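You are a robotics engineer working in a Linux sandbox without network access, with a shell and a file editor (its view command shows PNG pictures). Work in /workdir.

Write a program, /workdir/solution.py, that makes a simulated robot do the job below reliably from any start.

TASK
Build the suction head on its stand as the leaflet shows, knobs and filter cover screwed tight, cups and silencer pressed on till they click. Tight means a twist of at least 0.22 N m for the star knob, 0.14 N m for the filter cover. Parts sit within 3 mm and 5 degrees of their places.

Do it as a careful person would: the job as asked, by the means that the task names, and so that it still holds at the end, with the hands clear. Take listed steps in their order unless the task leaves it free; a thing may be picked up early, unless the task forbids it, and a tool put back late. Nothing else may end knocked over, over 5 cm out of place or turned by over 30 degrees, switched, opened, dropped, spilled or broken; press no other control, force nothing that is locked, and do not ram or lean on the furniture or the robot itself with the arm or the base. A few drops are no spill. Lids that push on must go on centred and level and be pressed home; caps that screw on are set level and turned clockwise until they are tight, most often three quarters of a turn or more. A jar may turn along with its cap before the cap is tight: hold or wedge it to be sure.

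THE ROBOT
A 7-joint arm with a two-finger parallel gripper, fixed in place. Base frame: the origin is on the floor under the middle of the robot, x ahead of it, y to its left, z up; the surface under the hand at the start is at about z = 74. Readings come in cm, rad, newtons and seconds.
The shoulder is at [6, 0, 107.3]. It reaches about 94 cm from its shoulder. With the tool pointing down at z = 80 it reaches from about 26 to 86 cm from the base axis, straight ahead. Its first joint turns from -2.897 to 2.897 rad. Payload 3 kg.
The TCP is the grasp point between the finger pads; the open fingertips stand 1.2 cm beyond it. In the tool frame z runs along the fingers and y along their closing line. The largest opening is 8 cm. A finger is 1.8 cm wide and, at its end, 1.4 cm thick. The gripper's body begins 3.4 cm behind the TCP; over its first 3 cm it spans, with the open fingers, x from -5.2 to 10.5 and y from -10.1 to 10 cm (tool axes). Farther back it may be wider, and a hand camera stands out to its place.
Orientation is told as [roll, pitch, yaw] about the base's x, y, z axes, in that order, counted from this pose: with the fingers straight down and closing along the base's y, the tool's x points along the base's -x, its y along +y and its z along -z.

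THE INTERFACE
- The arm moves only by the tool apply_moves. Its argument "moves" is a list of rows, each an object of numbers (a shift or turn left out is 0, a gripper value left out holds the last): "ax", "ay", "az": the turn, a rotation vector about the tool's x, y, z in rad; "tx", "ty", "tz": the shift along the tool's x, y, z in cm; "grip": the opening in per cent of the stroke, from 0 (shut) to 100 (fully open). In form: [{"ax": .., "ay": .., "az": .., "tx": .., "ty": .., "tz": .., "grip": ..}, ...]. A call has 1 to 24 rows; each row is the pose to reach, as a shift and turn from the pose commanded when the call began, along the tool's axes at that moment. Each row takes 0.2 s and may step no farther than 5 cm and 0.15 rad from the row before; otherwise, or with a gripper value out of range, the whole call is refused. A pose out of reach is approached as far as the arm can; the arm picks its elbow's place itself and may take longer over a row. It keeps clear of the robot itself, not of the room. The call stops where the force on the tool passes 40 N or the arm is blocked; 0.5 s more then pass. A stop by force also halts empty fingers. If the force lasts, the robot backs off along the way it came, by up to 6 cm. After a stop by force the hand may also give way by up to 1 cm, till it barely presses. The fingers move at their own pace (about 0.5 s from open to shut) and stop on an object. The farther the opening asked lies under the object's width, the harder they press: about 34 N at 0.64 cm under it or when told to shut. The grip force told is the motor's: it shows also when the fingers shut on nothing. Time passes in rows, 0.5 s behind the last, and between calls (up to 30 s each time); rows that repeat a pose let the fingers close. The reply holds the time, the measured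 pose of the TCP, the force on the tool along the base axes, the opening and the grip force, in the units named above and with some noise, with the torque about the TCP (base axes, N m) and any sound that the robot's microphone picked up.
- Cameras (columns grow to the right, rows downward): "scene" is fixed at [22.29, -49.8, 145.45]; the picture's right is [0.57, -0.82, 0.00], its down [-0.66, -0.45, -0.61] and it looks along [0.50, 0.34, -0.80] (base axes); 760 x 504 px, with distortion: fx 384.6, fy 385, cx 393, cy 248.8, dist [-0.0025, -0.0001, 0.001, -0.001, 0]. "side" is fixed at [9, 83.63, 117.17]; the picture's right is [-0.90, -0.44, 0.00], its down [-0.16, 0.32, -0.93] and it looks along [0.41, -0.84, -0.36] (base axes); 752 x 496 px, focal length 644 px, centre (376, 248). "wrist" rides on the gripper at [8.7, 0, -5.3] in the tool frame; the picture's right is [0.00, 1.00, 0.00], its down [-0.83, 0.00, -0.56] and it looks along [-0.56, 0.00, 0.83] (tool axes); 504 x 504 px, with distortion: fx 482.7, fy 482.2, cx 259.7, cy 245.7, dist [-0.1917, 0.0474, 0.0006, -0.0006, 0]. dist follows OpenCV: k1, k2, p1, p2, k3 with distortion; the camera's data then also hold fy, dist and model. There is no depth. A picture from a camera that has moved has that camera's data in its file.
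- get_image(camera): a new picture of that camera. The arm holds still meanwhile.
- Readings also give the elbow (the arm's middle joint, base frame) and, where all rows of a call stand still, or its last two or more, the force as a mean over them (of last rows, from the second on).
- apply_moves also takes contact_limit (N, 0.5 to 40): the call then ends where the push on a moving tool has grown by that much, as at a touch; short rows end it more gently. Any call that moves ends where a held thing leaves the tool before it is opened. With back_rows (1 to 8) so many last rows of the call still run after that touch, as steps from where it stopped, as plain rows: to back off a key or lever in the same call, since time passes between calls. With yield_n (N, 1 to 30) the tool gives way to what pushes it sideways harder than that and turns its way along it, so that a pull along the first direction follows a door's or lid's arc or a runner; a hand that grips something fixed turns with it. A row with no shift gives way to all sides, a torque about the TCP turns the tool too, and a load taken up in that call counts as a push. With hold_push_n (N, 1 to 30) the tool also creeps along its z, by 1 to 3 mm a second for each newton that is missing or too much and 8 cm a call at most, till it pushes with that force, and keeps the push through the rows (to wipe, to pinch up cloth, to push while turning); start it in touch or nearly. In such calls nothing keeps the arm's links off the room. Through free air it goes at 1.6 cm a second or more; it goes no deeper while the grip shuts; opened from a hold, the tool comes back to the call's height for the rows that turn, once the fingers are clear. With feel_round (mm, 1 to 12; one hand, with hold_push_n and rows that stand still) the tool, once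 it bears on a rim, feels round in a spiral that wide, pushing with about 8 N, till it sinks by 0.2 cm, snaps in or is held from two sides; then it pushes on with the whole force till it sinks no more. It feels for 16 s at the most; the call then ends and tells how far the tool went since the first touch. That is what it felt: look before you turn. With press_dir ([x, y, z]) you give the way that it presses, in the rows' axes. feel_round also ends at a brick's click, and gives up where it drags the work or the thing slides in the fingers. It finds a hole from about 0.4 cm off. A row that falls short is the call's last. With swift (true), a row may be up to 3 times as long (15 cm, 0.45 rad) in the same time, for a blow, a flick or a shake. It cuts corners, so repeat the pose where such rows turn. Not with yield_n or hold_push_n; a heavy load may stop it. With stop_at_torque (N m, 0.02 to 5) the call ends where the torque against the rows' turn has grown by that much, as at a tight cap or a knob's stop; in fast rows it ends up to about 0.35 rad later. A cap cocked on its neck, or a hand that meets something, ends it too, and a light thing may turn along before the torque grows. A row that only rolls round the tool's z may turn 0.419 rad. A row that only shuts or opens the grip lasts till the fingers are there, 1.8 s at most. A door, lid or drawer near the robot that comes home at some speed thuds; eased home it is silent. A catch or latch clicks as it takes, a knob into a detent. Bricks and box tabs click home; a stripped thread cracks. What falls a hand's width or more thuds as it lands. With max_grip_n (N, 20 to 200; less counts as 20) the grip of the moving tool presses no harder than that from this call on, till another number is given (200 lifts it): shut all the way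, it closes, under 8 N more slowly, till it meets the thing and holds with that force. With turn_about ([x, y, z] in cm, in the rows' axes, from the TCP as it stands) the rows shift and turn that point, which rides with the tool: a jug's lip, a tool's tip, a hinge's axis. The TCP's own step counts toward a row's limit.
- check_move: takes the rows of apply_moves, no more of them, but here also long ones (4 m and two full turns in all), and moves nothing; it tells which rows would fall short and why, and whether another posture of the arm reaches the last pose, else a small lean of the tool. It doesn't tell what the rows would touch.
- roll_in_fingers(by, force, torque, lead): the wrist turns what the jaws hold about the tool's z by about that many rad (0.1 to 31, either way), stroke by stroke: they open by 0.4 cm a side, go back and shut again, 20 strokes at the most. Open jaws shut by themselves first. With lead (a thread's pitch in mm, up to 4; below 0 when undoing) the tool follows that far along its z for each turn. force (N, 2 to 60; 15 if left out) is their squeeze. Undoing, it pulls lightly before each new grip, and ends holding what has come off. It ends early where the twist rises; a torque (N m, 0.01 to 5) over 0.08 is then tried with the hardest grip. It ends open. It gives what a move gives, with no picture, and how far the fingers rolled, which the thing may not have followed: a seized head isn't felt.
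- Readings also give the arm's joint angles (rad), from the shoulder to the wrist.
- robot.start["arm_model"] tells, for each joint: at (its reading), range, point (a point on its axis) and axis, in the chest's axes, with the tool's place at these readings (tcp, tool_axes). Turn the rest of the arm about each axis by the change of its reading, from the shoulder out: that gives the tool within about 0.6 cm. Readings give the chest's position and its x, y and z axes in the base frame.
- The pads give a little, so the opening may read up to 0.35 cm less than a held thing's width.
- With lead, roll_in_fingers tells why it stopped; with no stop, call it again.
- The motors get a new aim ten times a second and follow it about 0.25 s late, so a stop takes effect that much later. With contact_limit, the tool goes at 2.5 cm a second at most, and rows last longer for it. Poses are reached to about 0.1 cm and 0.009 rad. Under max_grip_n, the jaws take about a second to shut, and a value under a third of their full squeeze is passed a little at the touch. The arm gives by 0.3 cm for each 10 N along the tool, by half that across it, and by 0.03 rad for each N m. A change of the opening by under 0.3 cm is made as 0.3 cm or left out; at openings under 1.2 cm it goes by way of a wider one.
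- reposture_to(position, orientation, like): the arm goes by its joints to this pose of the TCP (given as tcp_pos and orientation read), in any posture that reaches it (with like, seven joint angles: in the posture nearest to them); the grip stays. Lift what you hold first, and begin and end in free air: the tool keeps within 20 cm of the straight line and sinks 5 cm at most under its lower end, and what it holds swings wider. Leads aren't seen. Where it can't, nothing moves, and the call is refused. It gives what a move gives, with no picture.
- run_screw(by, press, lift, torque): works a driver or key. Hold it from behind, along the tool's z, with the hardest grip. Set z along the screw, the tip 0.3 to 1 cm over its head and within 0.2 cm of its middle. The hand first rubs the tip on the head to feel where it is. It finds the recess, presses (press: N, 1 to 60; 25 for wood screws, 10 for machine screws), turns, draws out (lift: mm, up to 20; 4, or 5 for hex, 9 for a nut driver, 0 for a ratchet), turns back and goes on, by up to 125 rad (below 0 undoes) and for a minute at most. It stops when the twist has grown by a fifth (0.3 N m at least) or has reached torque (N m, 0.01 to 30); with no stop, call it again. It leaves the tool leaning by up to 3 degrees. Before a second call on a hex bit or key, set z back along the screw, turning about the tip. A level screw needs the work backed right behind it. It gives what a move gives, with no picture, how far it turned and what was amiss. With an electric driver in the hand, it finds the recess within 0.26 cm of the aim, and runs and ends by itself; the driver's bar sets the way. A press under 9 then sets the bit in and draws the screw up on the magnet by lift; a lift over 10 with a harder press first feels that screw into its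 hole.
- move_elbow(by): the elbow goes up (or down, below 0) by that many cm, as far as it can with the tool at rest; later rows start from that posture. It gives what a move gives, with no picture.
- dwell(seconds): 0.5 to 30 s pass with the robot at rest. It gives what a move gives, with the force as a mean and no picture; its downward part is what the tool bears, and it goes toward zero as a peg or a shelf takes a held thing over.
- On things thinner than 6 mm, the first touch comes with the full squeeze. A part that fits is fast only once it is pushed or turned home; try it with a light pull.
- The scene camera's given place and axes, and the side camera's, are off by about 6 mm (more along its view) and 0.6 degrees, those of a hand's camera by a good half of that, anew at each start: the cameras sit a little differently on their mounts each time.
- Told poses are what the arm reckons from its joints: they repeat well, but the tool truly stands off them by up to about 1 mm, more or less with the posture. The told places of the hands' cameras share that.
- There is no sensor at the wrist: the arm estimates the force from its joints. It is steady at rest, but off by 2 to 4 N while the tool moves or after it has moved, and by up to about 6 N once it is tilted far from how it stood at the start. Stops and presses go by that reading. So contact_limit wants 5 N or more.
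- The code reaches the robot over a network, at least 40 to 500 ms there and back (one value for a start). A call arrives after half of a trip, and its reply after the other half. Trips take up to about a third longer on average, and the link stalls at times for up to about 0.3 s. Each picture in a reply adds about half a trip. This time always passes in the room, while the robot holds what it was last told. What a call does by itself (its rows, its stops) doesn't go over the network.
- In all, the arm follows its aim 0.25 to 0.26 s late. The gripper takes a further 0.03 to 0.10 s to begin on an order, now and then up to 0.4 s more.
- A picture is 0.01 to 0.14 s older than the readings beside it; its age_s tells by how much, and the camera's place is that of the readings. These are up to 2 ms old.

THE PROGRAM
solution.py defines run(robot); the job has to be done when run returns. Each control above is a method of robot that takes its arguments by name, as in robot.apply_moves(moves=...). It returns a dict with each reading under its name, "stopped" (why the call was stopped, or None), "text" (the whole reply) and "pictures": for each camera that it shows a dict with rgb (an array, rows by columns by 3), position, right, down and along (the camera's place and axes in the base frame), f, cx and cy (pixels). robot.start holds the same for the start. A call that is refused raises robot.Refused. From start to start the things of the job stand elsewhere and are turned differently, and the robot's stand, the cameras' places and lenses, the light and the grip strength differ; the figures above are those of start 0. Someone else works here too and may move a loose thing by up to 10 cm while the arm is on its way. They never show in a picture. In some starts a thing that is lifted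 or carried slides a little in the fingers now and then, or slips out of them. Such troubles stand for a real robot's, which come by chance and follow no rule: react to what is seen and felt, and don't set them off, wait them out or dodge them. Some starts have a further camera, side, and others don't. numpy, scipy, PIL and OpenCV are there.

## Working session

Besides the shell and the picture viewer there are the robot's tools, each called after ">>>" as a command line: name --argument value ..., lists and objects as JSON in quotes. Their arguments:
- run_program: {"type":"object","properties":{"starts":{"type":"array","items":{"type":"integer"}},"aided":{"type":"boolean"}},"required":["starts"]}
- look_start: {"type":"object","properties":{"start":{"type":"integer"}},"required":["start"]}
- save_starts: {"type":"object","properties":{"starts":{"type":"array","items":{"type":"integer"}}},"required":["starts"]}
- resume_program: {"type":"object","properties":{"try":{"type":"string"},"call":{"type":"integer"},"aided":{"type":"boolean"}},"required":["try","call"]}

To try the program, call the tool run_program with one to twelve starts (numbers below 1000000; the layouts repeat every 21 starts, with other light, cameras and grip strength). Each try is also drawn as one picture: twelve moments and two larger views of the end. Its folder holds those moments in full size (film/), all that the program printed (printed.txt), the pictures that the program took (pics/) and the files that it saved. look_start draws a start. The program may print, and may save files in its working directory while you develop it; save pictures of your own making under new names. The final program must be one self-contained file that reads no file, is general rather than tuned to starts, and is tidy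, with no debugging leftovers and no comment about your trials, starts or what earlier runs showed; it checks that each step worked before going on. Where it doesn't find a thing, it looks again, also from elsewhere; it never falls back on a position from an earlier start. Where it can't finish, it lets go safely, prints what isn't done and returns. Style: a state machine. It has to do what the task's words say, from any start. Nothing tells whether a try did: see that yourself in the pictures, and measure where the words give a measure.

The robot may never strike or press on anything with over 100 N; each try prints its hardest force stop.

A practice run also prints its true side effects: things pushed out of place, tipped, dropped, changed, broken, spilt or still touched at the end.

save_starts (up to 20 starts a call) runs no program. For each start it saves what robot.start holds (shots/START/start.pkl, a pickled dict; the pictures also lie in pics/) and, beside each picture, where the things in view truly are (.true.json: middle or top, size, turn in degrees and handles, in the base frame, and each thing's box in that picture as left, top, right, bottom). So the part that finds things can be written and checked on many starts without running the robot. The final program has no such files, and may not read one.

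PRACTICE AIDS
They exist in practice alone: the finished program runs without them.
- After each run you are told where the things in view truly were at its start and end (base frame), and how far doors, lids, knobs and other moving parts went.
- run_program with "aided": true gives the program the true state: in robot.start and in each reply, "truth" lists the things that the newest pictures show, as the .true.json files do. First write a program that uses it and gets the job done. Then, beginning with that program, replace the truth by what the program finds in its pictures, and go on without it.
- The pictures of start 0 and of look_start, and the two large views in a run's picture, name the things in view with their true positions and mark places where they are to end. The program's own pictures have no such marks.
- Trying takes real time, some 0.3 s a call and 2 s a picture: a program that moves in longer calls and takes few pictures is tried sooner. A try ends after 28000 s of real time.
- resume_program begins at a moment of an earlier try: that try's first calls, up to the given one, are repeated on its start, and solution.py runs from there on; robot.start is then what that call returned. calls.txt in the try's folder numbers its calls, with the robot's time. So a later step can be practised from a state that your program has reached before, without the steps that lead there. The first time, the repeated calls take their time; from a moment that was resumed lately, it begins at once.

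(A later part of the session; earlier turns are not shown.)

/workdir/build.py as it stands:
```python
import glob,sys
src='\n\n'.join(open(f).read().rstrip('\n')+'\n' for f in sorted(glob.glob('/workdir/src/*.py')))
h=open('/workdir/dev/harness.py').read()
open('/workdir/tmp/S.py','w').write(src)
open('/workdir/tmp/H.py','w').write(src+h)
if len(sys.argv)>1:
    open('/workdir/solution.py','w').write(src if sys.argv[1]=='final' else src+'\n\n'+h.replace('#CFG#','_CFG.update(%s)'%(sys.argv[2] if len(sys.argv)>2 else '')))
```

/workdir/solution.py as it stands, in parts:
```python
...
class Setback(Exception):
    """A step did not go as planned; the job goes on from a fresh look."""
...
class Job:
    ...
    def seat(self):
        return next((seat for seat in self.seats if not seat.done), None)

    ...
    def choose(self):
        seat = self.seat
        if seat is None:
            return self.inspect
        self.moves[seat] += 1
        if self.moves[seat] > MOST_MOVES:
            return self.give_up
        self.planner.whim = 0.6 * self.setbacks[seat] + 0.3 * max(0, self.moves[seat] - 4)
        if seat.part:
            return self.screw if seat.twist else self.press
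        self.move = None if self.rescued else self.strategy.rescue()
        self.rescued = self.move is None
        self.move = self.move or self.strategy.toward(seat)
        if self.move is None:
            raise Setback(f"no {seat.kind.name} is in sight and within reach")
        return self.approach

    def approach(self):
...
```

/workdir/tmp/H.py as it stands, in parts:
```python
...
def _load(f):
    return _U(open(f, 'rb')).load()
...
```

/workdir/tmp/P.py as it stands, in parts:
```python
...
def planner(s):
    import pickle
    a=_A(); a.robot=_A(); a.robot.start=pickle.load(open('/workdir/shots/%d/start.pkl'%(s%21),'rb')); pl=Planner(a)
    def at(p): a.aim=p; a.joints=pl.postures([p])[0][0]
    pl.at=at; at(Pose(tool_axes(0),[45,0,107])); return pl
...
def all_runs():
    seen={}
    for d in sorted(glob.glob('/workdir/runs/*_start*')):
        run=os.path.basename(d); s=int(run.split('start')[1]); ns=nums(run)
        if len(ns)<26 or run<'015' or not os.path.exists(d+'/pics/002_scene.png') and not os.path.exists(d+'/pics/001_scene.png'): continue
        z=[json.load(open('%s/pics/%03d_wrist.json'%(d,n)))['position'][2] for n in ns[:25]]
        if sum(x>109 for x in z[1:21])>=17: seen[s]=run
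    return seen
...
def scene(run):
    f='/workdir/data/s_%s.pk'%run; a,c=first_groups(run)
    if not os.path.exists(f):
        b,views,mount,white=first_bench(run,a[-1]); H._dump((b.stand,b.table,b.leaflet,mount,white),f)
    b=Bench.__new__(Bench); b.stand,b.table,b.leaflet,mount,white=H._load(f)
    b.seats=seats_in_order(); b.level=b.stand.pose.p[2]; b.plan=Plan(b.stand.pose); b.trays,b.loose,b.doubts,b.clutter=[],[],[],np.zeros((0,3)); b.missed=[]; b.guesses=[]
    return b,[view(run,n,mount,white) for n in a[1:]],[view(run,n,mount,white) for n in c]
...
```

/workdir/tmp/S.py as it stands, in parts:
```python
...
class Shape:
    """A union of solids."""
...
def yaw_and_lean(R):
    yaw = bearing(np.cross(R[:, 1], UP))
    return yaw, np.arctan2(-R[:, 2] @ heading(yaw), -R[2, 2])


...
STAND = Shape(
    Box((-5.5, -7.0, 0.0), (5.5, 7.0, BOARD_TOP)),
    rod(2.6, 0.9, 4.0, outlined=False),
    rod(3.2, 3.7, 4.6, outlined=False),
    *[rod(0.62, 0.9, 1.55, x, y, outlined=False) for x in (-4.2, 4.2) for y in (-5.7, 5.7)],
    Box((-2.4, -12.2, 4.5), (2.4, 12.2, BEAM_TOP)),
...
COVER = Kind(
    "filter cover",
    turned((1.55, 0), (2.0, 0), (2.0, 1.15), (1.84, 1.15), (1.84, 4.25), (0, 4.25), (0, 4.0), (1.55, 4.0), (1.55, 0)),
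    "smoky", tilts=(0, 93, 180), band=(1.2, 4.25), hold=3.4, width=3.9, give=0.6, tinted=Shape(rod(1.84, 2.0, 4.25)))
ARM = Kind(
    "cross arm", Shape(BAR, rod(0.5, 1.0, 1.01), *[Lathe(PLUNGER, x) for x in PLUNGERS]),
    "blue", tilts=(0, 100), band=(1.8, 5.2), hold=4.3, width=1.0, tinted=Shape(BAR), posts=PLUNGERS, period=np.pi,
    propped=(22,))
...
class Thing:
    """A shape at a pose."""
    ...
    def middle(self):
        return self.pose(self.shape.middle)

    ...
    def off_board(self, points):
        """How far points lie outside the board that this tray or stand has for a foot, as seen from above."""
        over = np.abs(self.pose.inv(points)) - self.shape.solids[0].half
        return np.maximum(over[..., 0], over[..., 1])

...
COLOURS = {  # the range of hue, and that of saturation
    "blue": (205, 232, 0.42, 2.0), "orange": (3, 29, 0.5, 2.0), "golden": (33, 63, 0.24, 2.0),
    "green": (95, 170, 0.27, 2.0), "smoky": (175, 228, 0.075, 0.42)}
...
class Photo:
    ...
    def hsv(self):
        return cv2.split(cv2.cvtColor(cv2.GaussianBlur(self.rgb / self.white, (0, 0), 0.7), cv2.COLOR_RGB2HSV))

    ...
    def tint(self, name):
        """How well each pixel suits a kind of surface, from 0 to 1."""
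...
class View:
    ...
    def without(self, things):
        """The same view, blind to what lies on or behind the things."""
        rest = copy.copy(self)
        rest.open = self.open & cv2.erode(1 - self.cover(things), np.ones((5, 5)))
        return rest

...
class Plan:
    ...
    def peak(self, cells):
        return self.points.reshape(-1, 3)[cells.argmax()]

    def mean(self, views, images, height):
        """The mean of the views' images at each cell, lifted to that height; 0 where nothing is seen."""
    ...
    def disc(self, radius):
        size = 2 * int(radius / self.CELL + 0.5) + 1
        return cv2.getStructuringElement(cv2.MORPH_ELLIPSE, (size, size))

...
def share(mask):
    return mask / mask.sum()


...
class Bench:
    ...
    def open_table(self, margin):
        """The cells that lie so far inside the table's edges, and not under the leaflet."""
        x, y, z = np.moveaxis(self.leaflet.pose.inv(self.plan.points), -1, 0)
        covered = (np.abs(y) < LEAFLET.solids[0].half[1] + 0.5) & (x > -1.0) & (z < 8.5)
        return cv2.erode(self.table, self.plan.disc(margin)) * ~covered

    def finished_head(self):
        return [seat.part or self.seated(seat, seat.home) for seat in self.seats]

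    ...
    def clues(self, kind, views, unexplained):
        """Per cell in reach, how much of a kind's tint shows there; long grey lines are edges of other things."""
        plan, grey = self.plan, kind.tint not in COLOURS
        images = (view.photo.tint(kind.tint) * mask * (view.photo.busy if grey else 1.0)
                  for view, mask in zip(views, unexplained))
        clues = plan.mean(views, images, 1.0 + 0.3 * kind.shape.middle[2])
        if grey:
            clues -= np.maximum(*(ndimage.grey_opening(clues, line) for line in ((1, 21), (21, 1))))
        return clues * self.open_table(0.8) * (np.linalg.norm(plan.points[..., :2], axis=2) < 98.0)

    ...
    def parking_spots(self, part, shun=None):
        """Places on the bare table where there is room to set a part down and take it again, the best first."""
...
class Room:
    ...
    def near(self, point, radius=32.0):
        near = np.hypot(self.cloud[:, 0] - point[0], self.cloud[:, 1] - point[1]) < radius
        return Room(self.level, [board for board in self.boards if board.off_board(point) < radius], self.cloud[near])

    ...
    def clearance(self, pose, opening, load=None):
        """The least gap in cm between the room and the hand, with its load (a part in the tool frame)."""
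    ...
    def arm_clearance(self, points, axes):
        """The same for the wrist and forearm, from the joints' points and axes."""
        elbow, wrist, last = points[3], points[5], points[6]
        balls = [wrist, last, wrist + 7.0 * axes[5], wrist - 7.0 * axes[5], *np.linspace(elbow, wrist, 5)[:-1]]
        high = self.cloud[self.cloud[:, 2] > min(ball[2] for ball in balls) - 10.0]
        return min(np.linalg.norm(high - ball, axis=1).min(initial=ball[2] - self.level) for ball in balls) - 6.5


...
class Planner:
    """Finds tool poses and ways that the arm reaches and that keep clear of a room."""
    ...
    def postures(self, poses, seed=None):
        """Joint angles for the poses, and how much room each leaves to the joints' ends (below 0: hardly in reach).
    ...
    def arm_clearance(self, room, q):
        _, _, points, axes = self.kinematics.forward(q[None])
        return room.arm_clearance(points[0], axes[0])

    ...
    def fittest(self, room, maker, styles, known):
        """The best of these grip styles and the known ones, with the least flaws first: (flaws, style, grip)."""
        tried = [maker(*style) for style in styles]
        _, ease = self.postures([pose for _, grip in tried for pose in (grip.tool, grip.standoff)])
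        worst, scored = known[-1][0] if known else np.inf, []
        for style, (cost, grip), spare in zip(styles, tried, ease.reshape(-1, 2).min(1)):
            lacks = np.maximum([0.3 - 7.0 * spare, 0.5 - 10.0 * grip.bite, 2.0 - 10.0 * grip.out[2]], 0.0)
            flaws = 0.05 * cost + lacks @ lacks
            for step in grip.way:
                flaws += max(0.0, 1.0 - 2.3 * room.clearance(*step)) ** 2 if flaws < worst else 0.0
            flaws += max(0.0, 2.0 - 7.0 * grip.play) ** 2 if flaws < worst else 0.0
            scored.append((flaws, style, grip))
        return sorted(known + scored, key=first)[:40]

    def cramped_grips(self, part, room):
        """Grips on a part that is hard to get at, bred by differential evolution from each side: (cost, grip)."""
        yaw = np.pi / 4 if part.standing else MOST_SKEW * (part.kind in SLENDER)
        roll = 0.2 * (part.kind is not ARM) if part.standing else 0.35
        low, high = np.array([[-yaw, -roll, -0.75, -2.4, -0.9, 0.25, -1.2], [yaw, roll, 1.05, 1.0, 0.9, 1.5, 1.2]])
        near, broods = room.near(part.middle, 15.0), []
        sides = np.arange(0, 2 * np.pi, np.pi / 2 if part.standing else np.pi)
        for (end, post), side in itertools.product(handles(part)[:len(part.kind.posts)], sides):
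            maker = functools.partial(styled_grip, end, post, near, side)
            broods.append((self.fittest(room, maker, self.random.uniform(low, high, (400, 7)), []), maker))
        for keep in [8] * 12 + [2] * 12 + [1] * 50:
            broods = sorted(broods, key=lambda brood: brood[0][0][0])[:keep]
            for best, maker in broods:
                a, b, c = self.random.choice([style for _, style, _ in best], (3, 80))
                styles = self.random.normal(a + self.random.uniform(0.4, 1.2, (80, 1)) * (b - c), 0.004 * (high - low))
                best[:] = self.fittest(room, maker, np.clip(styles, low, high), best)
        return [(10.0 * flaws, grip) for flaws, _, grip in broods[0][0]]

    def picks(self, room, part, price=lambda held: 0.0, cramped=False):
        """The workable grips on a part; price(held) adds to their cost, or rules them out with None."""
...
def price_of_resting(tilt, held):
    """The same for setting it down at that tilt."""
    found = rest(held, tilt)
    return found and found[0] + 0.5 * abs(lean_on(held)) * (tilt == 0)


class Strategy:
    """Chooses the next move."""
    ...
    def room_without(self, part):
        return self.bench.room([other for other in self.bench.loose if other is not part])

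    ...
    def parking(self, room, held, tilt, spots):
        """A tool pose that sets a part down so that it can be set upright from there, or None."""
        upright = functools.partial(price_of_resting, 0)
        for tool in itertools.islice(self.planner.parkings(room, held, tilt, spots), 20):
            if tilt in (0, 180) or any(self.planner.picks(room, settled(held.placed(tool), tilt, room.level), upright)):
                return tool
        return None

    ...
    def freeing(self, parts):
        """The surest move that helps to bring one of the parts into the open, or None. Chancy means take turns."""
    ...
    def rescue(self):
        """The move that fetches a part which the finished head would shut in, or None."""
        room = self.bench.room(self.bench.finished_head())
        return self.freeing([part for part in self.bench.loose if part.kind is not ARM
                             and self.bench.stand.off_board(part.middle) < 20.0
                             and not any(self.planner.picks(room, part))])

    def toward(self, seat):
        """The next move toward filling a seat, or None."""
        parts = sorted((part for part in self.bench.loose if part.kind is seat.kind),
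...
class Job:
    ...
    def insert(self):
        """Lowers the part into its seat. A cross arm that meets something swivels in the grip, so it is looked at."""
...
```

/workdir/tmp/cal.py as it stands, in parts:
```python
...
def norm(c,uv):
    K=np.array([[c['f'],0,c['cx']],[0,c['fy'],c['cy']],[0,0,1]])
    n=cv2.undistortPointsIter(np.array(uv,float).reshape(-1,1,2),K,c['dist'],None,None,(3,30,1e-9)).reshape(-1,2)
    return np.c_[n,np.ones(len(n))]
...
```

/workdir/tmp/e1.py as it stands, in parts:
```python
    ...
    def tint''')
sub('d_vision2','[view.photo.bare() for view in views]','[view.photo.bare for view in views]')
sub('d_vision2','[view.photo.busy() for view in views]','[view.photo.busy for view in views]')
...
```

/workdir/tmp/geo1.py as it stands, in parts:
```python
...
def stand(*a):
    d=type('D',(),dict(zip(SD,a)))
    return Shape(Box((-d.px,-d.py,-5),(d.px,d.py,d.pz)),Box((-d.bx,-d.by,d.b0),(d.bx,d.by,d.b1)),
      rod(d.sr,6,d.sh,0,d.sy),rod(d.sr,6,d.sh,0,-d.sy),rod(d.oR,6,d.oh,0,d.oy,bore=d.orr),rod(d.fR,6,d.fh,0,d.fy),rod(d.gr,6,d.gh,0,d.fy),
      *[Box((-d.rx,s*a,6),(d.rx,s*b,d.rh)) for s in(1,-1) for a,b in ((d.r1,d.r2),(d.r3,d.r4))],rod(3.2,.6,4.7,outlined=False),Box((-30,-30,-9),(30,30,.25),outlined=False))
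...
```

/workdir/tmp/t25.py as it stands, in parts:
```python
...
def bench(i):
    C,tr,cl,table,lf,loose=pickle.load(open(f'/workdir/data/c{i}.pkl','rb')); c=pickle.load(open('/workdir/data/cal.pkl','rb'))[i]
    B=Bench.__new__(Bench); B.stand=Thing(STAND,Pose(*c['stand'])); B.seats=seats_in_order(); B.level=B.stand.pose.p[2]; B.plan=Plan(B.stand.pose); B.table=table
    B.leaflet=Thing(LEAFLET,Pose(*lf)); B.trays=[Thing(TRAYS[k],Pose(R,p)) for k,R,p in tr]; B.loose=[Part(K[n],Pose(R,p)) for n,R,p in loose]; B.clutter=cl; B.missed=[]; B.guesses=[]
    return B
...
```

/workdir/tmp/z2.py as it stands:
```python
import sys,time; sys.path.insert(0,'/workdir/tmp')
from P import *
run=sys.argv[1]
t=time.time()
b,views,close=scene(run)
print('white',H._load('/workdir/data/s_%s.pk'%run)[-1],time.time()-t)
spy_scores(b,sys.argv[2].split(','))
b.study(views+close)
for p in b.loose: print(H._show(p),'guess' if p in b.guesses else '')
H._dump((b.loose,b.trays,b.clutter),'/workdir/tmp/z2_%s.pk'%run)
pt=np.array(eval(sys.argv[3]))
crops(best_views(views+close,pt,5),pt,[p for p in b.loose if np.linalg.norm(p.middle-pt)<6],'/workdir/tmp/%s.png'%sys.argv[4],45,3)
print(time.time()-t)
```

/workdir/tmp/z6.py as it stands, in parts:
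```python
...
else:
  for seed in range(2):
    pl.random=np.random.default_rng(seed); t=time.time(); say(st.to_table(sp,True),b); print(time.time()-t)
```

```bash
cd /workdir; cat > tmp/z8.py <<'E'
import sys,time; sys.path.insert(0,'/workdir/tmp')
from P import *
run='036_start5018'
b,views,close=scene(run)
b.loose,b.trays,b.clutter=H._load('/workdir/tmp/z2_%s.pk'%run)
pl=planner(5018); st=Strategy(pl,b)
gone=[[45.93,6.85],[54.61,-19.29],[54.72,-14.35]]
b.loose=[p for p in b.loose if min(np.linalg.norm(p.middle[:2]-g) for g in gone)>1]
sp=[p for p in b.loose if np.linalg.norm(p.middle[:2]-[48,-7.9])<1][0]
room=st.room_without(sp)
ft=Planner.fittest; last={}
def spy(self,room,maker,styles,known):
    r=ft(self,room,maker,styles,known); last[round(maker.args[3],2)]=r; return r
Planner.fittest=spy
r=pl.cramped_grips(sp,room.near(sp.middle,40))
for side,best in last.items():
    g=best[0][2]; q,e=pl.postures([g.tool,g.standoff])
    print(side,'flaws %.2f'%best[0][0],np.array(yaw_and_lean(g.tool.R)),'ease',e,'arm',[round(pl.arm_clearance(room,x),2) for x in q],'clear %.2f'%min(room.clearance(*s) for s in g.way),'rest',price_of_resting(0,g.held), 'park',st.parking(room,g.held,0,b.parking_spots(sp)) is not None)
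E
cat > tmp/z9.py <<'E'
import sys,time; sys.path.insert(0,'/workdir/tmp')
from P import *
from multiprocessing import Pool
L=H._load('/workdir/data/layouts.pk')
runs=all_runs()
def rank(c,plan,pt):
    c=cv2.GaussianBlur(cv2.filter2D(c,-1,share(plan.disc(1.7))),(0,0),1.0)
    for n in range(60):
        s=plan.peak(c)
        if np.linalg.norm((s-pt)[:2])<1.4: return n,round(float(c.max()),2),round(float(np.linalg.norm((s-pt)[:2])),1)
        c[np.linalg.norm(plan.points-s,axis=2)<1.8]=0
    return 99,0,0
for s,run in sorted(runs.items(),reverse=True)[:int(sys.argv[1])]:
    b,views,close=scene(run); plan=b.plan
    pt=[p for p in L[s%21] if p.kind is COVER][0].middle
    views=[v.without([b.leaflet,Thing(Shape(*STAND.solids[1:]),b.stand.pose)]) for v in views]
    h=1.0+0.3*COVER.shape.middle[2]; ok=b.open_table(0.8)*(np.linalg.norm(plan.points[...,:2],axis=2)<98)
    old=plan.mean(views,(v.photo.tint('smoky') for v in views),h)
    gr=plan.mean(views,(v.photo.tint('smoky')*v.photo.hsv()[1]/0.15 for v in views),h)
    bu=plan.mean(views,(v.photo.tint('smoky')*v.photo.busy for v in views),h)
    th=lambda c:c-np.maximum(*(ndimage.grey_opening(c,l) for l in ((1,21),(21,1))))
    print(s,'old',rank(old*ok,plan,pt),'hat',rank(th(old)*ok,plan,pt),'graded',rank(th(gr)*ok,plan,pt),'busy',rank(th(bu)*ok,plan,pt),flush=True)
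E
(python3 tmp/z8.py > tmp/o1.txt 2>&1 & timeout 150 python3 tmp/z9.py 22 > tmp/o2.txt 2>&1; wait); cat tmp/o1.txt tmp/o2.txt
```

```text
0.0 flaws 0.23 [-2.83  1.03] ease [-0.02  0.15] arm [np.float64(0.15), np.float64(3.43)] clear 0.43 rest 0.956303530067419 park True
1.57 flaws 10.50 [-0.47 -0.21] ease [0.22 0.14] arm [np.float64(0.86), np.float64(13.16)] clear -0.68 rest 0.10232880657048997 park True
3.14 flaws 0.56 [ 0.16 -0.66] ease [-0.02  0.23] arm [np.float64(2.2), np.float64(8.89)] clear 0.29 rest 0.9891450708230087 park True
4.71 flaws 8.63 [2.68 0.28] ease [ 0.09 -0.02] arm [np.float64(1.14), np.float64(7.43)] clear -0.56 rest 0.13655250469859956 park True
5018 old (0, 0.88, 0.4) hat (0, 0.88, 0.4) graded (0, 0.81, 0.4) busy (0, 0.34, 0.4)
5017 old (0, 0.89, 0.4) hat (0, 0.89, 0.4) graded (0, 0.8, 0.8) busy (0, 0.35, 0.4)
5016 old (99, 0, 0) hat (0, 0.82, 0.4) graded (0, 0.85, 0.5) busy (0, 0.32, 0.4)
5015 old (0, 0.84, 0.3) hat (0, 0.84, 0.3) graded (0, 0.79, 0.3) busy (0, 0.35, 0.2)
5014 old (0, 0.93, 0.4) hat (0, 0.93, 0.4) graded (0, 0.94, 1.3) busy (0, 0.38, 0.7)
5013 old (0, 0.91, 0.4) hat (0, 0.91, 0.4) graded (0, 0.88, 0.8) busy (0, 0.38, 0.4)
5012 old (0, 0.78, 0.5) hat (0, 0.78, 0.5) graded (0, 0.55, 0.5) busy (0, 0.28, 0.5)
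5011 old (0, 0.89, 0.1) hat (0, 0.89, 0.1) graded (0, 0.81, 0.4) busy (0, 0.33, 0.4)
5010 old (0, 0.81, 0.5) hat (0, 0.81, 0.5) graded (0, 0.65, 0.8) busy (0, 0.34, 0.5)
5009 old (0, 0.89, 0.5) hat (0, 0.87, 0.3) graded (0, 0.79, 0.5) busy (0, 0.37, 0.5)
5008 old (0, 0.9, 0.8) hat (0, 0.9, 0.8) graded (0, 0.82, 0.8) busy (0, 0.29, 0.4)
5007 old (0, 0.9, 0.8) hat (0, 0.9, 0.8) graded (0, 0.8, 1.2) busy (0, 0.37, 0.7)
5006 old (0, 0.9, 0.3) hat (0, 0.9, 0.3) graded (0, 0.85, 0.7) busy (0, 0.34, 0.3)
5005 old (0, 0.87, 0.9) hat (0, 0.87, 0.9) graded (0, 0.73, 1.1) busy (0, 0.35, 0.9)
5004 old (0, 0.85, 0.2) hat (0, 0.83, 0.2) graded (0, 0.69, 0.6) busy (0, 0.33, 0.2)
5003 old (0, 0.87, 0.7) hat (0, 0.87, 0.7) graded (0, 0.74, 0.7) busy (0, 0.32, 0.7)
5002 old (0, 0.83, 0.7) hat (0, 0.83, 0.7) graded (0, 0.76, 0.7) busy (0, 0.34, 0.7)
5001 old (0, 0.82, 0.6) hat (0, 0.82, 0.6) graded (0, 0.72, 0.6) busy (0, 0.3, 0.6)
149 old (0, 0.8, 0.4) hat (0, 0.74, 0.4) graded (0, 0.58, 0.8) busy (0, 0.3, 0.4)
146 old (0, 0.85, 0.3) hat (0, 0.85, 0.3) graded (0, 0.76, 0.3) busy (0, 0.35, 0.3)
```

```bash
cd /workdir; cp -r src tmp/src_036; grep -c "in sight and within" runs/0[23]*/printed.txt | grep -v ":0"; python3 - <<'E'
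import sys; sys.path.insert(0,'tmp'); from ed import *
sub('d_vision2','''        """Per cell in reach, how much of a kind's tint shows there; long grey lines are edges of other things."""
        plan, grey = self.plan, kind.tint not in COLOURS
''','''        """Per cell in reach, how much of a kind's tint shows there.

        A greyish tint counts only at edges, and not in long stretches: those are other things, or the light."""
        plan, grey = self.plan, kind.tint not in COLOURS or kind is COVER
''')
sub('f_plan','''        _, ease = self.postures([pose for _, grip in tried for pose in (grip.tool, grip.standoff)])
        worst, scored = known[-1][0] if known else np.inf, []
        for style, (cost, grip), spare in zip(styles, tried, ease.reshape(-1, 2).min(1)):
''','''        q, ease = self.postures([pose for _, grip in tried for pose in (grip.tool, grip.standoff)])
        worst, scored = known[-1][0] if known else np.inf, []
        for style, (cost, grip), joints, spare in zip(styles, tried, q[::2], ease.reshape(-1, 2).min(1)):
''')
sub('f_plan','''            scored.append((flaws, style, grip))
''','''            flaws += max(0.0, 1.2 - self.arm_clearance(room, joints)) ** 2 if flaws < worst else 0.0
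            scored.append((flaws, style, grip))
''')
sub('f_plan','''        for keep in [8] * 12 + [2] * 12 + [1] * 50:
            broods = sorted(broods, key=lambda brood: brood[0][0][0])[:keep]
            for best, maker in broods:
''','''        for keep in [8] * 12 + [2] * 12 + [1] * 50:
            broods.sort(key=lambda brood: brood[0][0][0])
            for best, maker in broods[:keep]:
''')
sub('f_plan','''        return [(10.0 * flaws, grip) for flaws, _, grip in broods[0][0]]
''','''        return [(10.0 * flaws, grip) for best, _ in broods[:2] for flaws, _, grip in best]
''')
sub('f_plan','''        """The move that fetches a part which the finished head would shut in, or None."""
        room = self.bench.room(self.bench.finished_head())
        return self.freeing([part for part in self.bench.loose if part.kind is not ARM
                             and self.bench.stand.off_board(part.middle) < 20.0
                             and not any(self.planner.picks(room, part))])
''','''        """The move that fetches a part which the finished head would shut in, or None.

        The search for cramped grips goes by chance, so it gets a second go."""
        room = self.bench.room(self.bench.finished_head())
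        shut_in = [part for part in self.bench.loose if part.kind is not ARM
                   and self.bench.stand.off_board(part.middle) < 20.0 and not any(self.planner.picks(room, part))]
        return self.freeing(shut_in) or self.freeing(shut_in)
''')
E
python3 build.py >/dev/null; sed -i 's/for seed in range(2):/for seed in range(int(sys.argv[1]),int(sys.argv[1])+2):/' tmp/z6.py
(python3 tmp/z6.py 1 > tmp/o1.txt 2>&1 & (python3 tmp/z2.py 036_start5016 "filter cover" "[64.45,4.43,76]" a | grep -i "cover"; ) > tmp/o2.txt 2>&1; wait); cat tmp/o1.txt tmp/o2.txt
```

```text
runs/024_start14/printed.txt:7
runs/024_start17/printed.txt:1
runs/026_start36/printed.txt:5
runs/028_start102/printed.txt:8
runs/028_start104/printed.txt:6
runs/036_start5016/printed.txt:10
runs/036_start5018/printed.txt:10
   flaws 0.20 yaw/lean [ 0.1  -0.32] bite 0.05 play 0.45 clear 0.37 rest 0.15690570267236778
>> spring [48.01 -7.91 76.3 ] t0 to table 0 yaw/lean [ 0.1  -0.31] open 2.7 slant 0.10 at [-3.07 -3.9   2.3 ] tool [47.14 -8.   77.87]
43.884005308151245
   flaws 0.20 yaw/lean [ 0.11 -0.32] bite 0.05 play 0.40 clear 0.38 rest 0.15833391567951943
>> spring [48.01 -7.91 76.3 ] t0 to table 0 yaw/lean [ 0.1  -0.31] open 2.7 slant 0.09 at [-3.07 -3.9   2.3 ] tool [47.15 -8.01 77.87]
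40.681743144989014
   0.68 filter cover [64.48  4.6  76.12] t0 [-12.21 -18.39   2.13]
   0.26 filter cover [24.43 44.58 76.12] t0 [-12.25  38.2    2.13]
   0.20 filter cover [51.73 32.56 75.95] t93 [-1.46 10.39  1.95]
   0.16 filter cover [20.98 47.09 76.12] t0 [-12.92  42.41   2.12]
filter cover [64.48  4.6  76.12] t0 
```

```bash
cd /workdir; python3 - <<'E'
import sys; sys.path.insert(0,'tmp'); from ed import *
sub('g_job','''        if self.move is None:
            raise Setback(f"no {seat.kind.name} is in sight and within reach")
''','''        if self.move is None:
            self.setbacks[seat] += 1    # counts double, since a fresh look is all that can change it
            raise Setback(f"no {seat.kind.name} is in sight and within reach")
''')
E
python3 build.py final; diff tmp/final_035.py solution.py; cp solution.py tmp/final_037.py; python3 -c "import solution" ; awk 'length>120' solution.py; grep -n "open(\|pickle\|truth\|np.load" solution.py; free -m; pgrep -a python
```

```text
1209,1210c1209,1212
<         """Per cell in reach, how much of a kind's tint shows there; long grey lines are edges of other things."""
<         plan, grey = self.plan, kind.tint not in COLOURS
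---
>         """Per cell in reach, how much of a kind's tint shows there.
> 
>         A greyish tint counts only at edges, and not in long stretches: those are other things, or the light."""
>         plan, grey = self.plan, kind.tint not in COLOURS or kind is COVER
1653c1655
<         _, ease = self.postures([pose for _, grip in tried for pose in (grip.tool, grip.standoff)])
---
>         q, ease = self.postures([pose for _, grip in tried for pose in (grip.tool, grip.standoff)])
1655c1657
<         for style, (cost, grip), spare in zip(styles, tried, ease.reshape(-1, 2).min(1)):
---
>         for style, (cost, grip), joints, spare in zip(styles, tried, q[::2], ease.reshape(-1, 2).min(1)):
1660a1663
>             flaws += max(0.0, 1.2 - self.arm_clearance(room, joints)) ** 2 if flaws < worst else 0.0
1675,1676c1678,1679
<             broods = sorted(broods, key=lambda brood: brood[0][0][0])[:keep]
<             for best, maker in broods:
---
>             broods.sort(key=lambda brood: brood[0][0][0])
>             for best, maker in broods[:keep]:
1680c1683
<         return [(10.0 * flaws, grip) for flaws, _, grip in broods[0][0]]
---
>         return [(10.0 * flaws, grip) for best, _ in broods[:2] for flaws, _, grip in best]
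1882c1885,1887
<         """The move that fetches a part which the finished head would shut in, or None."""
---
>         """The move that fetches a part which the finished head would shut in, or None.
> 
>         The search for cramped grips goes by chance, so it gets a second go."""
1884,1886c1889,1891
<         return self.freeing([part for part in self.bench.loose if part.kind is not ARM
<                              and self.bench.stand.off_board(part.middle) < 20.0
<                              and not any(self.planner.picks(room, part))])
---
>         shut_in = [part for part in self.bench.loose if part.kind is not ARM
>                    and self.bench.stand.off_board(part.middle) < 20.0 and not any(self.planner.picks(room, part))]
>         return self.freeing(shut_in) or self.freeing(shut_in)
2134a2140
>             self.setbacks[seat] += 1    # counts double, since a fresh look is all that can change it
               total        used        free      shared  buff/cache   available
Mem:            3984         453        3307          13         498        3531
Swap:              0           0           0
```

>>> run_program --starts '[5031,5032,5033,5034,5035,5036,5037,5038,5039]'

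```text
start 5031: the program ran to its end; ended at 1719 s after 841 calls; force stops 0; side effects: none; picture: runs/037_start5031/film.png
truly, at the start (base frame, cm): cross arm middle [41.6, 23.1, 77.1], turned -3.0 degrees; plunger spring middle [47.1, 22.0, 75.3], turned -39.0 degrees; brass collar middle [71.1, 32.6, 74.5], turned 20.0 degrees; plunger spring middle [53.0, 18.1, 75.3], turned -82.0 degrees; brass collar middle [47.4, 52.1, 75.5], turned -169.0 degrees; cross arm middle [47.8, 6.6, 77.1], turned -47.0 degrees; plunger spring middle [64.9, 26.2, 75.3], turned -136.0 degrees; brass collar middle [41.2, 51.3, 74.5], turned -170.0 degrees; plunger spring middle [47.9, 28.7, 75.3], turned -174.0 degrees; brass collar middle [51.9, 34.4, 74.5], turned 105.0 degrees; filter element middle [59.1, -31.1, 75.5], turned 174.0 degrees; vacuum ejector middle [46.2, -3.7, 76.1], turned -9.0 degrees; star knob middle [78.8, -27.4, 75.2], turned 17.0 degrees; bellows cup middle [76.6, 33.3, 75.3], turned 13.0 degrees; bellows cup middle [56.4, 58.0, 76.3], turned -47.0 degrees; star knob middle [74.2, -17.4, 75.2], turned -90.0 degrees
truly, at the end (base frame, cm): cross arm middle [60.9, 6.5, 84.1], turned -90.0 degrees; plunger spring middle [54.5, 25.5, 83.9], turned -70.0 degrees; brass collar middle [54.5, 6.4, 85.7], turned -165.0 degrees; plunger spring middle [54.5, 6.4, 83.9], turned -35.0 degrees; brass collar middle [67.6, 25.5, 85.7], turned -63.0 degrees; cross arm middle [61.0, 25.5, 84.1], turned -91.0 degrees; plunger spring middle [67.6, 25.4, 83.9], turned 139.0 degrees; brass collar middle [54.5, 25.5, 85.7], turned 160.0 degrees; plunger spring middle [67.4, 6.4, 83.9], turned -175.0 degrees; brass collar middle [67.4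, 6.4, 85.7], turned 136.0 degrees; filter element middle [61.0, 18.5, 83.3], turned -85.0 degrees; vacuum ejector middle [61.0, 12.5, 83.1], turned -24.0 degrees; star knob middle [61.0, 25.5, 83.4], turned 31.0 degrees; bellows cup middle [54.4, 6.5, 87.6], turned 27.0 degrees; bellows cup middle [67.5, 25.4, 87.6], turned -77.0 degrees; star knob middle [61.0, 6.5, 83.4], turned -83.0 degrees
Setback in carry: the collar has slipped out
The suction head is built.

start 5032: the program ran to its end; ended at 1642 s after 878 calls; force stops 1, the hardest at 40 N; side effects: none; picture: runs/037_start5032/film.png
truly, at the start (base frame, cm): cross arm middle [59.2, -40.1, 77.1], turned -131.0 degrees; plunger spring middle [36.4, 22.2, 75.3], turned -51.0 degrees; brass collar middle [26.8, 20.5, 74.5], turned 159.0 degrees; plunger spring middle [26.8, 38.0, 75.3], turned 121.0 degrees; brass collar middle [60.3, 26.2, 74.5], turned 149.0 degrees; cross arm middle [43.3, -4.4, 77.1], turned -111.0 degrees; plunger spring middle [50.1, 23.4, 75.3], turned -99.0 degrees; brass collar middle [34.4, 32.3, 75.5], turned 46.0 degrees; plunger spring middle [64.7, 49.3, 75.3], turned -51.0 degrees; brass collar middle [58.7, 6.2, 74.5], turned 65.0 degrees; filter element middle [47.3, -12.7, 75.5], turned -38.0 degrees; vacuum ejector middle [38.1, -31.2, 77.1], turned 102.0 degrees; star knob middle [28.3, -34.7, 75.2], turned 70.0 degrees; bellows cup middle [44.1, 57.8, 75.3], turned 38.0 degrees; bellows cup middle [32.3, 7.9, 75.3], turned 157.0 degrees; star knob middle [53.7, -15.9, 75.2], turned -104.0 degrees
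truly, at the end (base frame, cm): cross arm middle [46.0, 20.5, 84.1], turned -90.0 degrees; plunger spring middle [52.5, 20.6, 83.9], turned -129.0 degrees; brass collar middle [39.5, 20.6, 85.7], turned 144.0 degrees; plunger spring middle [52.6, 1.6, 83.9], turned 65.0 degrees; brass collar middle [52.6, 1.5, 85.7], turned 156.0 degrees; cross arm middle [46.0, 1.5, 84.1], turned -90.0 degrees; plunger spring middle [39.5, 1.5, 83.9], turned 139.0 degrees; brass collar middle [52.5, 20.6, 85.7], turned 17.0 degrees; plunger spring middle [39.5, 20.6, 83.9], turned -66.0 degrees; brass collar middle [39.6, 1.5, 85.7], turned 71.0 degrees; filter element middle [45.9, 13.5, 83.3], turned -52.0 degrees; vacuum ejector middle [46.0, 7.5, 83.1], turned 162.0 degrees; star knob middle [46.0, 20.5, 83.4], turned 113.0 degrees; bellows cup middle [52.5, 20.5, 87.6], turned -7.0 degrees; bellows cup middle [39.5, 20.5, 87.6], turned -172.0 degrees; star knob middle [46.0, 1.5, 83.4], turned -94.0 degrees
Setback in carry: the spring has slipped out
The suction head is built.

start 5033: the program ran to its end; ended at 1723 s after 866 calls; force stops 0; side effects: none; picture: runs/037_start5033/film.png
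truly, at the start (base frame, cm): cross arm middle [57.4, 13.4, 77.1], turned -169.0 degrees; plunger spring middle [29.5, 43.7, 74.7], turned -91.0 degrees; brass collar middle [46.0, 61.1, 75.1], turned 87.0 degrees; plunger spring middle [28.3, 17.4, 75.3], turned 112.0 degrees; brass collar middle [45.6, 36.7, 74.5], turned 172.0 degrees; cross arm middle [44.3, 1.5, 77.1], turned 158.0 degrees; plunger spring middle [61.9, 53.0, 75.3], turned 175.0 degrees; brass collar middle [60.2, 28.9, 74.5], turned 125.0 degrees; plunger spring middle [40.6, 70.2, 75.3], turned 124.0 degrees; brass collar middle [35.8, 61.1, 75.1], turned -55.0 degrees; filter element middle [31.2, 9.8, 75.5], turned -102.0 degrees; vacuum ejector middle [36.7, 18.2, 75.1], turned -92.0 degrees; star knob middle [68.3, -6.3, 75.2], turned 140.0 degrees; bellows cup middle [29.0, 65.2, 75.3], turned 83.0 degrees; bellows cup middle [28.6, 48.7, 75.3], turned 173.0 degrees; star knob middle [57.9, -7.8, 75.2], turned 169.0 degrees
truly, at the end (base frame, cm): cross arm middle [46.1, 11.5, 84.1], turned -90.0 degrees; plunger spring middle [52.5, 30.5, 83.9], turned 144.0 degrees; brass collar middle [39.5, 30.4, 85.7], turned 128.0 degrees; plunger spring middle [39.5, 11.5, 83.9], turned 131.0 degrees; brass collar middle [52.6, 11.5, 85.7], turned 141.0 degrees; cross arm middle [46.0, 30.5, 84.1], turned -90.0 degrees; plunger spring middle [52.5, 11.5, 83.9], turned 168.0 degrees; brass collar middle [39.6, 11.5, 85.7], turned 126.0 degrees; plunger spring middle [39.5, 30.5, 83.9], turned 117.0 degrees; brass collar middle [52.5, 30.4, 85.7], turned -49.0 degrees; filter element middle [46.0, 23.5, 83.3], turned -102.0 degrees; vacuum ejector middle [46.0, 17.5, 83.1], turned -41.0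 degrees; star knob middle [46.0, 11.5, 83.4], turned -164.0 degrees; bellows cup middle [52.5, 30.5, 87.6], turned 41.0 degrees; bellows cup middle [52.6, 11.5, 87.6], turned 176.0 degrees; star knob middle [46.0, 30.5, 83.4], turned 174.0 degrees
The suction head is built.

start 5034: the program ran to its end; ended at 1852 s after 800 calls; force stops 0; side effects: none; picture: runs/037_start5034/film.png
truly, at the start (base frame, cm): cross arm middle [44.5, 25.0, 77.1], turned -141.0 degrees; plunger spring middle [31.2, 34.3, 75.3], turned -145.0 degrees; brass collar middle [23.8, 49.9, 75.5], turned 128.0 degrees; plunger spring middle [13.5, 70.0, 75.3], turned 54.0 degrees; brass collar middle [7.7, 52.1, 74.5], turned -112.0 degrees; cross arm middle [87.1, 20.4, 77.1], turned -148.0 degrees; plunger spring middle [31.7, 63.5, 76.3], turned 46.0 degrees; brass collar middle [35.3, 25.9, 74.5], turned 162.0 degrees; plunger spring middle [15.7, 73.4, 75.3], turned 133.0 degrees; brass collar middle [27.9, 41.3, 74.5], turned -138.0 degrees; filter element middle [56.2, 28.6, 75.5], turned -22.0 degrees; vacuum ejector middle [57.2, 1.6, 76.1], turned 88.0 degrees; star knob middle [87.9, 8.5, 75.2], turned -122.0 degrees; bellows cup middle [39.6, 72.6, 75.3], turned 10.0 degrees; bellows cup middle [33.5, 48.7, 75.3], turned 170.0 degrees; star knob middle [55.7, 18.0, 75.2], turned -164.0 degrees
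truly, at the end (base frame, cm): cross arm middle [52.6, 33.6, 84.1], turned -45.0 degrees; plunger spring middle [48.0, 29.0, 83.9], turned -162.0 degrees; brass collar middle [34.7, 42.5, 85.7], turned 120.0 degrees; plunger spring middle [34.6, 42.6, 83.9], turned 24.0 degrees; brass collar middle [44.0, 51.6, 85.7], turned -110.0 degrees; cross arm middle [39.3, 47.1, 84.1], turned 134.0 degrees; plunger spring middle [57.3, 38.2, 83.9], turned -30.0 degrees; brass collar middle [57.3, 38.1, 85.7], turned 142.0 degrees; plunger spring middle [43.9, 51.6, 83.9], turned 129.0 degrees; brass collar middle [48.0, 29.0, 85.7], turned -137.0 degrees; filter element middle [44.2, 42.1, 83.3], turned 114.0 degrees; vacuum ejector middle [48.5, 37.8, 83.1], turned 133.0 degrees; star knob middle [39.2, 47.0, 83.4], turned -137.0 degrees; bellows cup middle [57.3, 38.1, 87.6], turned -5.0 degrees; bellows cup middle [43.9, 51.6, 87.6], turned -39.0 degrees; star knob middle [52.7, 33.6, 83.4], turned 147.0 degrees
Setback in grasp: the collar has slipped out
The suction head is built.

start 5035: the program ran to its end; ended at 1911 s after 861 calls; force stops 0; side effects: none; picture: runs/037_start5035/film.png
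truly, at the start (base frame, cm): cross arm middle [60.3, 20.7, 77.1], turned -36.0 degrees; plunger spring middle [45.1, 33.9, 76.3], turned 65.0 degrees; brass collar middle [5.1, 53.5, 74.5], turned 91.0 degrees; plunger spring middle [16.4, 54.7, 76.3], turned 120.0 degrees; brass collar middle [38.2, 32.1, 74.5], turned 77.0 degrees; cross arm middle [65.6, 17.8, 77.1], turned -45.0 degrees; plunger spring middle [17.0, 65.0, 75.3], turned 29.0 degrees; brass collar middle [18.5, 41.1, 74.5], turned 28.0 degrees; plunger spring middle [26.0, 73.0, 75.3], turned 105.0 degrees; brass collar middle [21.2, 48.0, 75.5], turned 8.0 degrees; filter element middle [66.1, -4.1, 75.5], turned -177.0 degrees; vacuum ejector middle [76.9, -9.1, 76.1], turned 100.0 degrees; star knob middle [78.1, 8.1, 76.2], turned -87.0 degrees; bellows cup middle [39.8, 36.8, 75.4], turned 62.0 degrees; bellows cup middle [11.1, 48.7, 75.3], turned -145.0 degrees; star knob middle [91.2, 8.9, 75.2], turned -26.0 degrees
truly, at the end (base frame, cm): cross arm middle [56.2, 30.0, 84.1], turned 135.0 degrees; plunger spring middle [51.6, 25.5, 83.9], turned 97.0 degrees; brass collar middle [47.4, 48.0, 85.7], turned 61.0 degrees; plunger spring middle [60.8, 34.6, 83.9], turned 140.0 degrees; brass collar middle [51.6, 25.5, 85.7], turned 16.0 degrees; cross arm middle [42.8, 43.4, 84.1], turned -45.0 degrees; plunger spring middle [47.4, 48.0, 83.9], turned -31.0 degrees; brass collar middle [60.8, 34.5, 85.7], turned -18.0 degrees; plunger spring middle [38.3, 38.8, 83.9], turned 26.0 degrees; brass collar middle [38.3, 38.9, 85.7], turned -22.0 degrees; filter element middle [47.7, 38.5, 83.3], turned -131.0 degrees; vacuum ejector middle [52.0, 34.3, 83.1], turned 139.0 degrees;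 star knob middle [56.2, 30.1, 83.4], turned -116.0 degrees; bellows cup middle [47.4, 48.0, 87.6], turned 118.0 degrees; bellows cup middle [38.2, 38.9, 87.6], turned 171.0 degrees; star knob middle [42.8, 43.5, 83.4], turned -34.0 degrees
Setback in park: the silencer has slipped out
The suction head is built.

start 5036: the program ran to its end; ended at 1776 s after 862 calls; force stops 0; side effects: none; picture: runs/037_start5036/film.png
truly, at the start (base frame, cm): cross arm middle [27.7, 25.9, 77.1], turned -6.0 degrees; plunger spring middle [59.6, 38.8, 75.3], turned -154.0 degrees; brass collar middle [42.6, 57.3, 75.5], turned -145.0 degrees; plunger spring middle [49.7, 29.7, 76.3], turned 96.0 degrees; brass collar middle [42.0, 41.8, 74.5], turned -73.0 degrees; cross arm middle [40.3, -20.4, 77.1], turned 85.0 degrees; plunger spring middle [37.8, 39.7, 75.3], turned 178.0 degrees; brass collar middle [48.7, 64.7, 75.5], turned 67.0 degrees; plunger spring middle [43.6, 79.7, 75.3], turned 137.0 degrees; brass collar middle [49.1, 55.6, 75.5], turned 148.0 degrees; filter element middle [31.3, 9.8, 75.5], turned 109.0 degrees; vacuum ejector middle [36.3, 22.5, 76.1], turned 126.0 degrees; star knob middle [60.3, 22.3, 75.2], turned -78.0 degrees; bellows cup middle [29.7, 44.3, 75.3], turned 1.0 degrees; bellows cup middle [58.2, 44.8, 75.3], turned 19.0 degrees; star knob middle [40.5, 13.6, 75.2], turned -147.0 degrees
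truly, at the end (base frame, cm): cross arm middle [46.1, 21.5, 84.1], turned -90.0 degrees; plunger spring middle [52.6, 21.5, 83.9], turned -154.0 degrees; brass collar middle [39.4, 40.4, 85.7], turned -150.0 degrees; plunger spring middle [39.6, 21.5, 83.9], turned 128.0 degrees; brass collar middle [39.6, 21.5, 85.7], turned 137.0 degrees; cross arm middle [45.9, 40.5, 84.1], turned 90.0 degrees; plunger spring middle [39.4, 40.4, 83.9], turned -122.0 degrees; brass collar middle [52.4, 40.5, 85.7], turned 37.0 degrees; plunger spring middle [52.5, 40.6, 83.9], turned -59.0 degrees; brass collar middle [52.6, 21.5, 85.7], turned 119.0 degrees; filter element middle [46.0, 33.5, 83.3], turned 141.0 degrees; vacuum ejector middle [46.0, 27.5, 83.1], turned 171.0 degrees; star knob middle [46.0, 40.5, 83.4], turned -104.0 degrees; bellows cup middle [52.6, 21.5, 87.6], turned 0.0 degrees; bellows cup middle [39.6, 21.5, 87.6], turned 49.0 degrees; star knob middle [46.0, 21.5, 83.4], turned 93.0 degrees
The suction head is built.

start 5037: the program ran to its end; ended at 2850 s after 1431 calls; force stops 0; side effects: none; picture: runs/037_start5037/film.png
truly, at the start (base frame, cm): cross arm middle [76.0, 12.9, 77.1], turned 146.0 degrees; plunger spring middle [24.7, 45.7, 76.3], turned -59.0 degrees; brass collar middle [27.4, 32.6, 74.5], turned -96.0 degrees; plunger spring middle [56.7, 34.6, 74.7], turned 39.0 degrees; brass collar middle [49.0, 15.1, 74.5], turned 48.0 degrees; cross arm middle [79.1, -16.2, 77.1], turned 63.0 degrees; plunger spring middle [59.4, 47.8, 75.3], turned 28.0 degrees; brass collar middle [32.0, 44.5, 75.5], turned 145.0 degrees; plunger spring middle [20.4, 47.3, 75.3], turned -91.0 degrees; brass collar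 middle [41.3, 68.3, 74.5], turned 4.0 degrees; filter element middle [87.8, 2.9, 76.5], turned -9.0 degrees; vacuum ejector middle [51.8, 9.6, 76.1], turned 136.0 degrees; star knob middle [65.4, 15.2, 75.2], turned 173.0 degrees; bellows cup middle [33.4, 63.2, 75.3], turned -55.0 degrees; bellows cup middle [46.4, 22.6, 75.3], turned -75.0 degrees; star knob middle [91.0, -8.5, 75.2], turned 138.0 degrees
truly, at the end (base frame, cm): cross arm middle [66.8, 19.5, 84.1], turned 136.0 degrees; plunger spring middle [71.4, 24.2, 83.9], turned -147.0 degrees; brass collar middle [71.4, 24.1, 85.7], turned -127.0 degrees; plunger spring middle [48.9, 28.3, 83.9], turned -58.0 degrees; brass collar middle [62.3, 14.8, 85.7], turned 40.0 degrees; cross arm middle [53.4, 32.9, 84.1], turned -45.0 degrees; plunger spring middle [62.3, 14.8, 83.9], turned 14.0 degrees; brass collar middle [48.8, 28.3, 85.7], turned 115.0 degrees; plunger spring middle [58.0, 37.4, 83.9], turned 129.0 degrees; brass collar middle [58.0, 37.5, 85.7], turned -26.0 degrees; filter element middle [58.3, 27.9, 83.3], turned 4.0 degrees; vacuum ejector middle [62.6, 23.7, 83.1], turned 120.0 degrees; star knob middle [66.8, 19.4, 83.4], turned -145.0 degrees; bellows cup middle [48.8, 28.3, 87.6], turned -84.0 degrees; bellows cup middle [62.3, 14.8, 87.6], turned -74.0 degrees; star knob middle [53.4, 32.9, 83.4], turned -129.0 degrees
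Setback in carry: the spring has slipped out
Setback in align: the spring does not go on as it is held
Setback in carry: the spring has slipped out
Setback in park: the spring has slipped out
The suction head is built.

start 5038: the program ran to its end; ended at 1674 s after 880 calls; force stops 0; side effects: none; picture: runs/037_start5038/film.png
truly, at the start (base frame, cm): cross arm middle [72.1, 4.3, 77.1], turned 140.0 degrees; plunger spring middle [11.3, 81.4, 75.3], turned 55.0 degrees; brass collar middle [31.2, 52.2, 74.5], turned 73.0 degrees; plunger spring middle [27.3, 47.1, 75.3], turned -153.0 degrees; brass collar middle [31.4, 63.1, 75.5], turned 28.0 degrees; cross arm middle [54.4, 3.7, 77.1], turned 34.0 degrees; brass collar middle [37.5, 79.8, 74.5], turned -149.0 degrees; plunger spring middle [32.1, 81.4, 75.3], turned -30.0 degrees; brass collar middle [27.9, 77.9, 74.5], turned 96.0 degrees; filter element middle [30.3, 36.3, 75.5], turned -12.0 degrees; vacuum ejector middle [53.7, 15.9, 76.1], turned -153.0 degrees; star knob middle [49.1, 21.0, 75.2], turned -6.0 degrees; bellows cup middle [16.1, 70.9, 76.3], turned -43.0 degrees; bellows cup middle [9.4, 50.1, 75.3], turned -27.0 degrees; star knob middle [73.8, 18.8, 76.2], turned -39.0 degrees; bellows cup middle [21.7, 55.5, 76.3], turned -89.0 degrees
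truly, at the end (base frame, cm): cross arm middle [35.6, 50.5, 84.1], turned 135.0 degrees; plunger spring middle [31.0, 45.9, 83.9], turned 44.0 degrees; brass collar middle [44.5, 32.6, 85.7], turned 178.0 degrees; plunger spring middle [44.5, 32.5, 83.9], turned -80.0 degrees; brass collar middle [53.7, 41.8, 85.7], turned -17.0 degrees; cross arm middle [49.1, 37.1, 84.1], turned 135.0 degrees; plunger spring middle [53.6, 41.7, 83.9], turned 65.0 degrees; brass collar middle [40.2, 55.1, 85.7], turned -14.0 degrees; plunger spring middle [40.2, 55.2, 83.9], turned -47.0 degrees; brass collar middle [31.1, 45.9, 85.7], turned 82.0 degrees; filter element middle [40.6, 45.6, 83.3], turned -10.0 degrees; vacuum ejector middle [44.9, 41.4, 83.1], turned -153.0 degrees; star knob middle [49.1, 37.1, 83.4], turned -21.0 degrees; bellows cup middle [31.1, 45.9, 87.6], turned 2.0 degrees; bellows cup middle [53.7, 41.7, 87.6], turned -72.0 degrees; star knob middle [35.7, 50.6, 83.4], turned -23.0 degrees
The suction head is built.

start 5039: the program ran to its end; ended at 2125 s after 1098 calls; force stops 0; side effects: none; picture: runs/037_start5039/film.png
truly, at the start (base frame, cm): cross arm middle [54.5, -19.2, 77.1], turned 85.0 degrees; plunger spring middle [40.6, -6.9, 75.3], turned 63.0 degrees; brass collar middle [35.6, 25.9, 75.0], turned 83.0 degrees; plunger spring middle [47.9, -7.9, 76.3], turned 71.0 degrees; brass collar middle [65.6, 12.6, 74.5], turned 173.0 degrees; cross arm middle [68.3, -34.3, 77.1], turned 156.0 degrees; plunger spring middle [63.5, 13.2, 74.7], turned -178.0 degrees; brass collar middle [56.2, 16.7, 75.5], turned -92.0 degrees; plunger spring middle [66.3, 27.7, 75.3], turned 171.0 degrees; brass collar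 middle [65.4, -0.8, 74.5], turned 53.0 degrees; filter element middle [48.9, -31.6, 75.5], turned 145.0 degrees; vacuum ejector middle [54.7, -14.2, 75.1], turned 1.0 degrees; star knob middle [33.6, -51.6, 75.2], turned -138.0 degrees; bellows cup middle [45.9, 6.9, 75.3], turned -173.0 degrees; bellows cup middle [39.8, 36.8, 75.5], turned 20.0 degrees; star knob middle [45.1, -56.5, 75.2], turned 176.0 degrees
truly, at the end (base frame, cm): cross arm middle [51.1, 5.5, 84.1], turned -90.0 degrees; plunger spring middle [57.5, -13.5, 83.9], turned 24.0 degrees; brass collar middle [57.6, 5.5, 85.7], turned 82.0 degrees; plunger spring middle [44.6, -13.5, 83.9], turned 112.0 degrees; brass collar middle [57.5, -13.6, 85.7], turned 159.0 degrees; cross arm middle [51.1, -13.5, 84.1], turned -90.0 degrees; plunger spring middle [57.6, 5.5, 83.9], turned -143.0 degrees; brass collar middle [44.6, 5.6, 85.7], turned -169.0 degrees; plunger spring middle [44.5, 5.6, 83.9], turned 158.0 degrees; brass collar middle [44.6, -13.5, 85.7], turned 24.0 degrees; filter element middle [51.0, -1.4, 83.3], turned -139.0 degrees; vacuum ejector middle [51.0, -7.5, 83.1], turned -147.0 degrees; star knob middle [51.0, -13.5, 83.4], turned -162.0 degrees; bellows cup middle [44.6, 5.6, 87.6], turned -156.0 degrees; bellows cup middle [44.6, -13.5, 87.6], turned -55.0 degrees; star knob middle [51.0, 5.5, 83.4], turned -156.0 degrees
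Setback in grasp: the fingers did not get the collar right
The suction head is built.
```

```bash
cd /workdir; cat tmp/ends.py; python3 tmp/ends.py 037; cp tmp/a.png tmp/e037.png; python3 tmp/ends.py 036; cp tmp/a.png tmp/e036.png
```

```text
import sys,glob
from PIL import Image,ImageDraw
ds=sorted(glob.glob('/workdir/runs/%s_*'%sys.argv[1]))
im=Image.new('RGB',(504*3,504*((len(ds)+2)//3)))
for i,d in enumerate(ds):
    f=sorted(glob.glob(d+'/pics/*_wrist.png'),key=lambda f:int(f.split('/')[-1].split('_')[0]))[-2]
    p=Image.open(f).convert('RGB'); ImageDraw.Draw(p).text((5,5),d.split('start')[-1],fill=(255,0,0)); im.paste(p,(504*(i%3),504*(i//3)))
im.save('/workdir/tmp/a.png')
```

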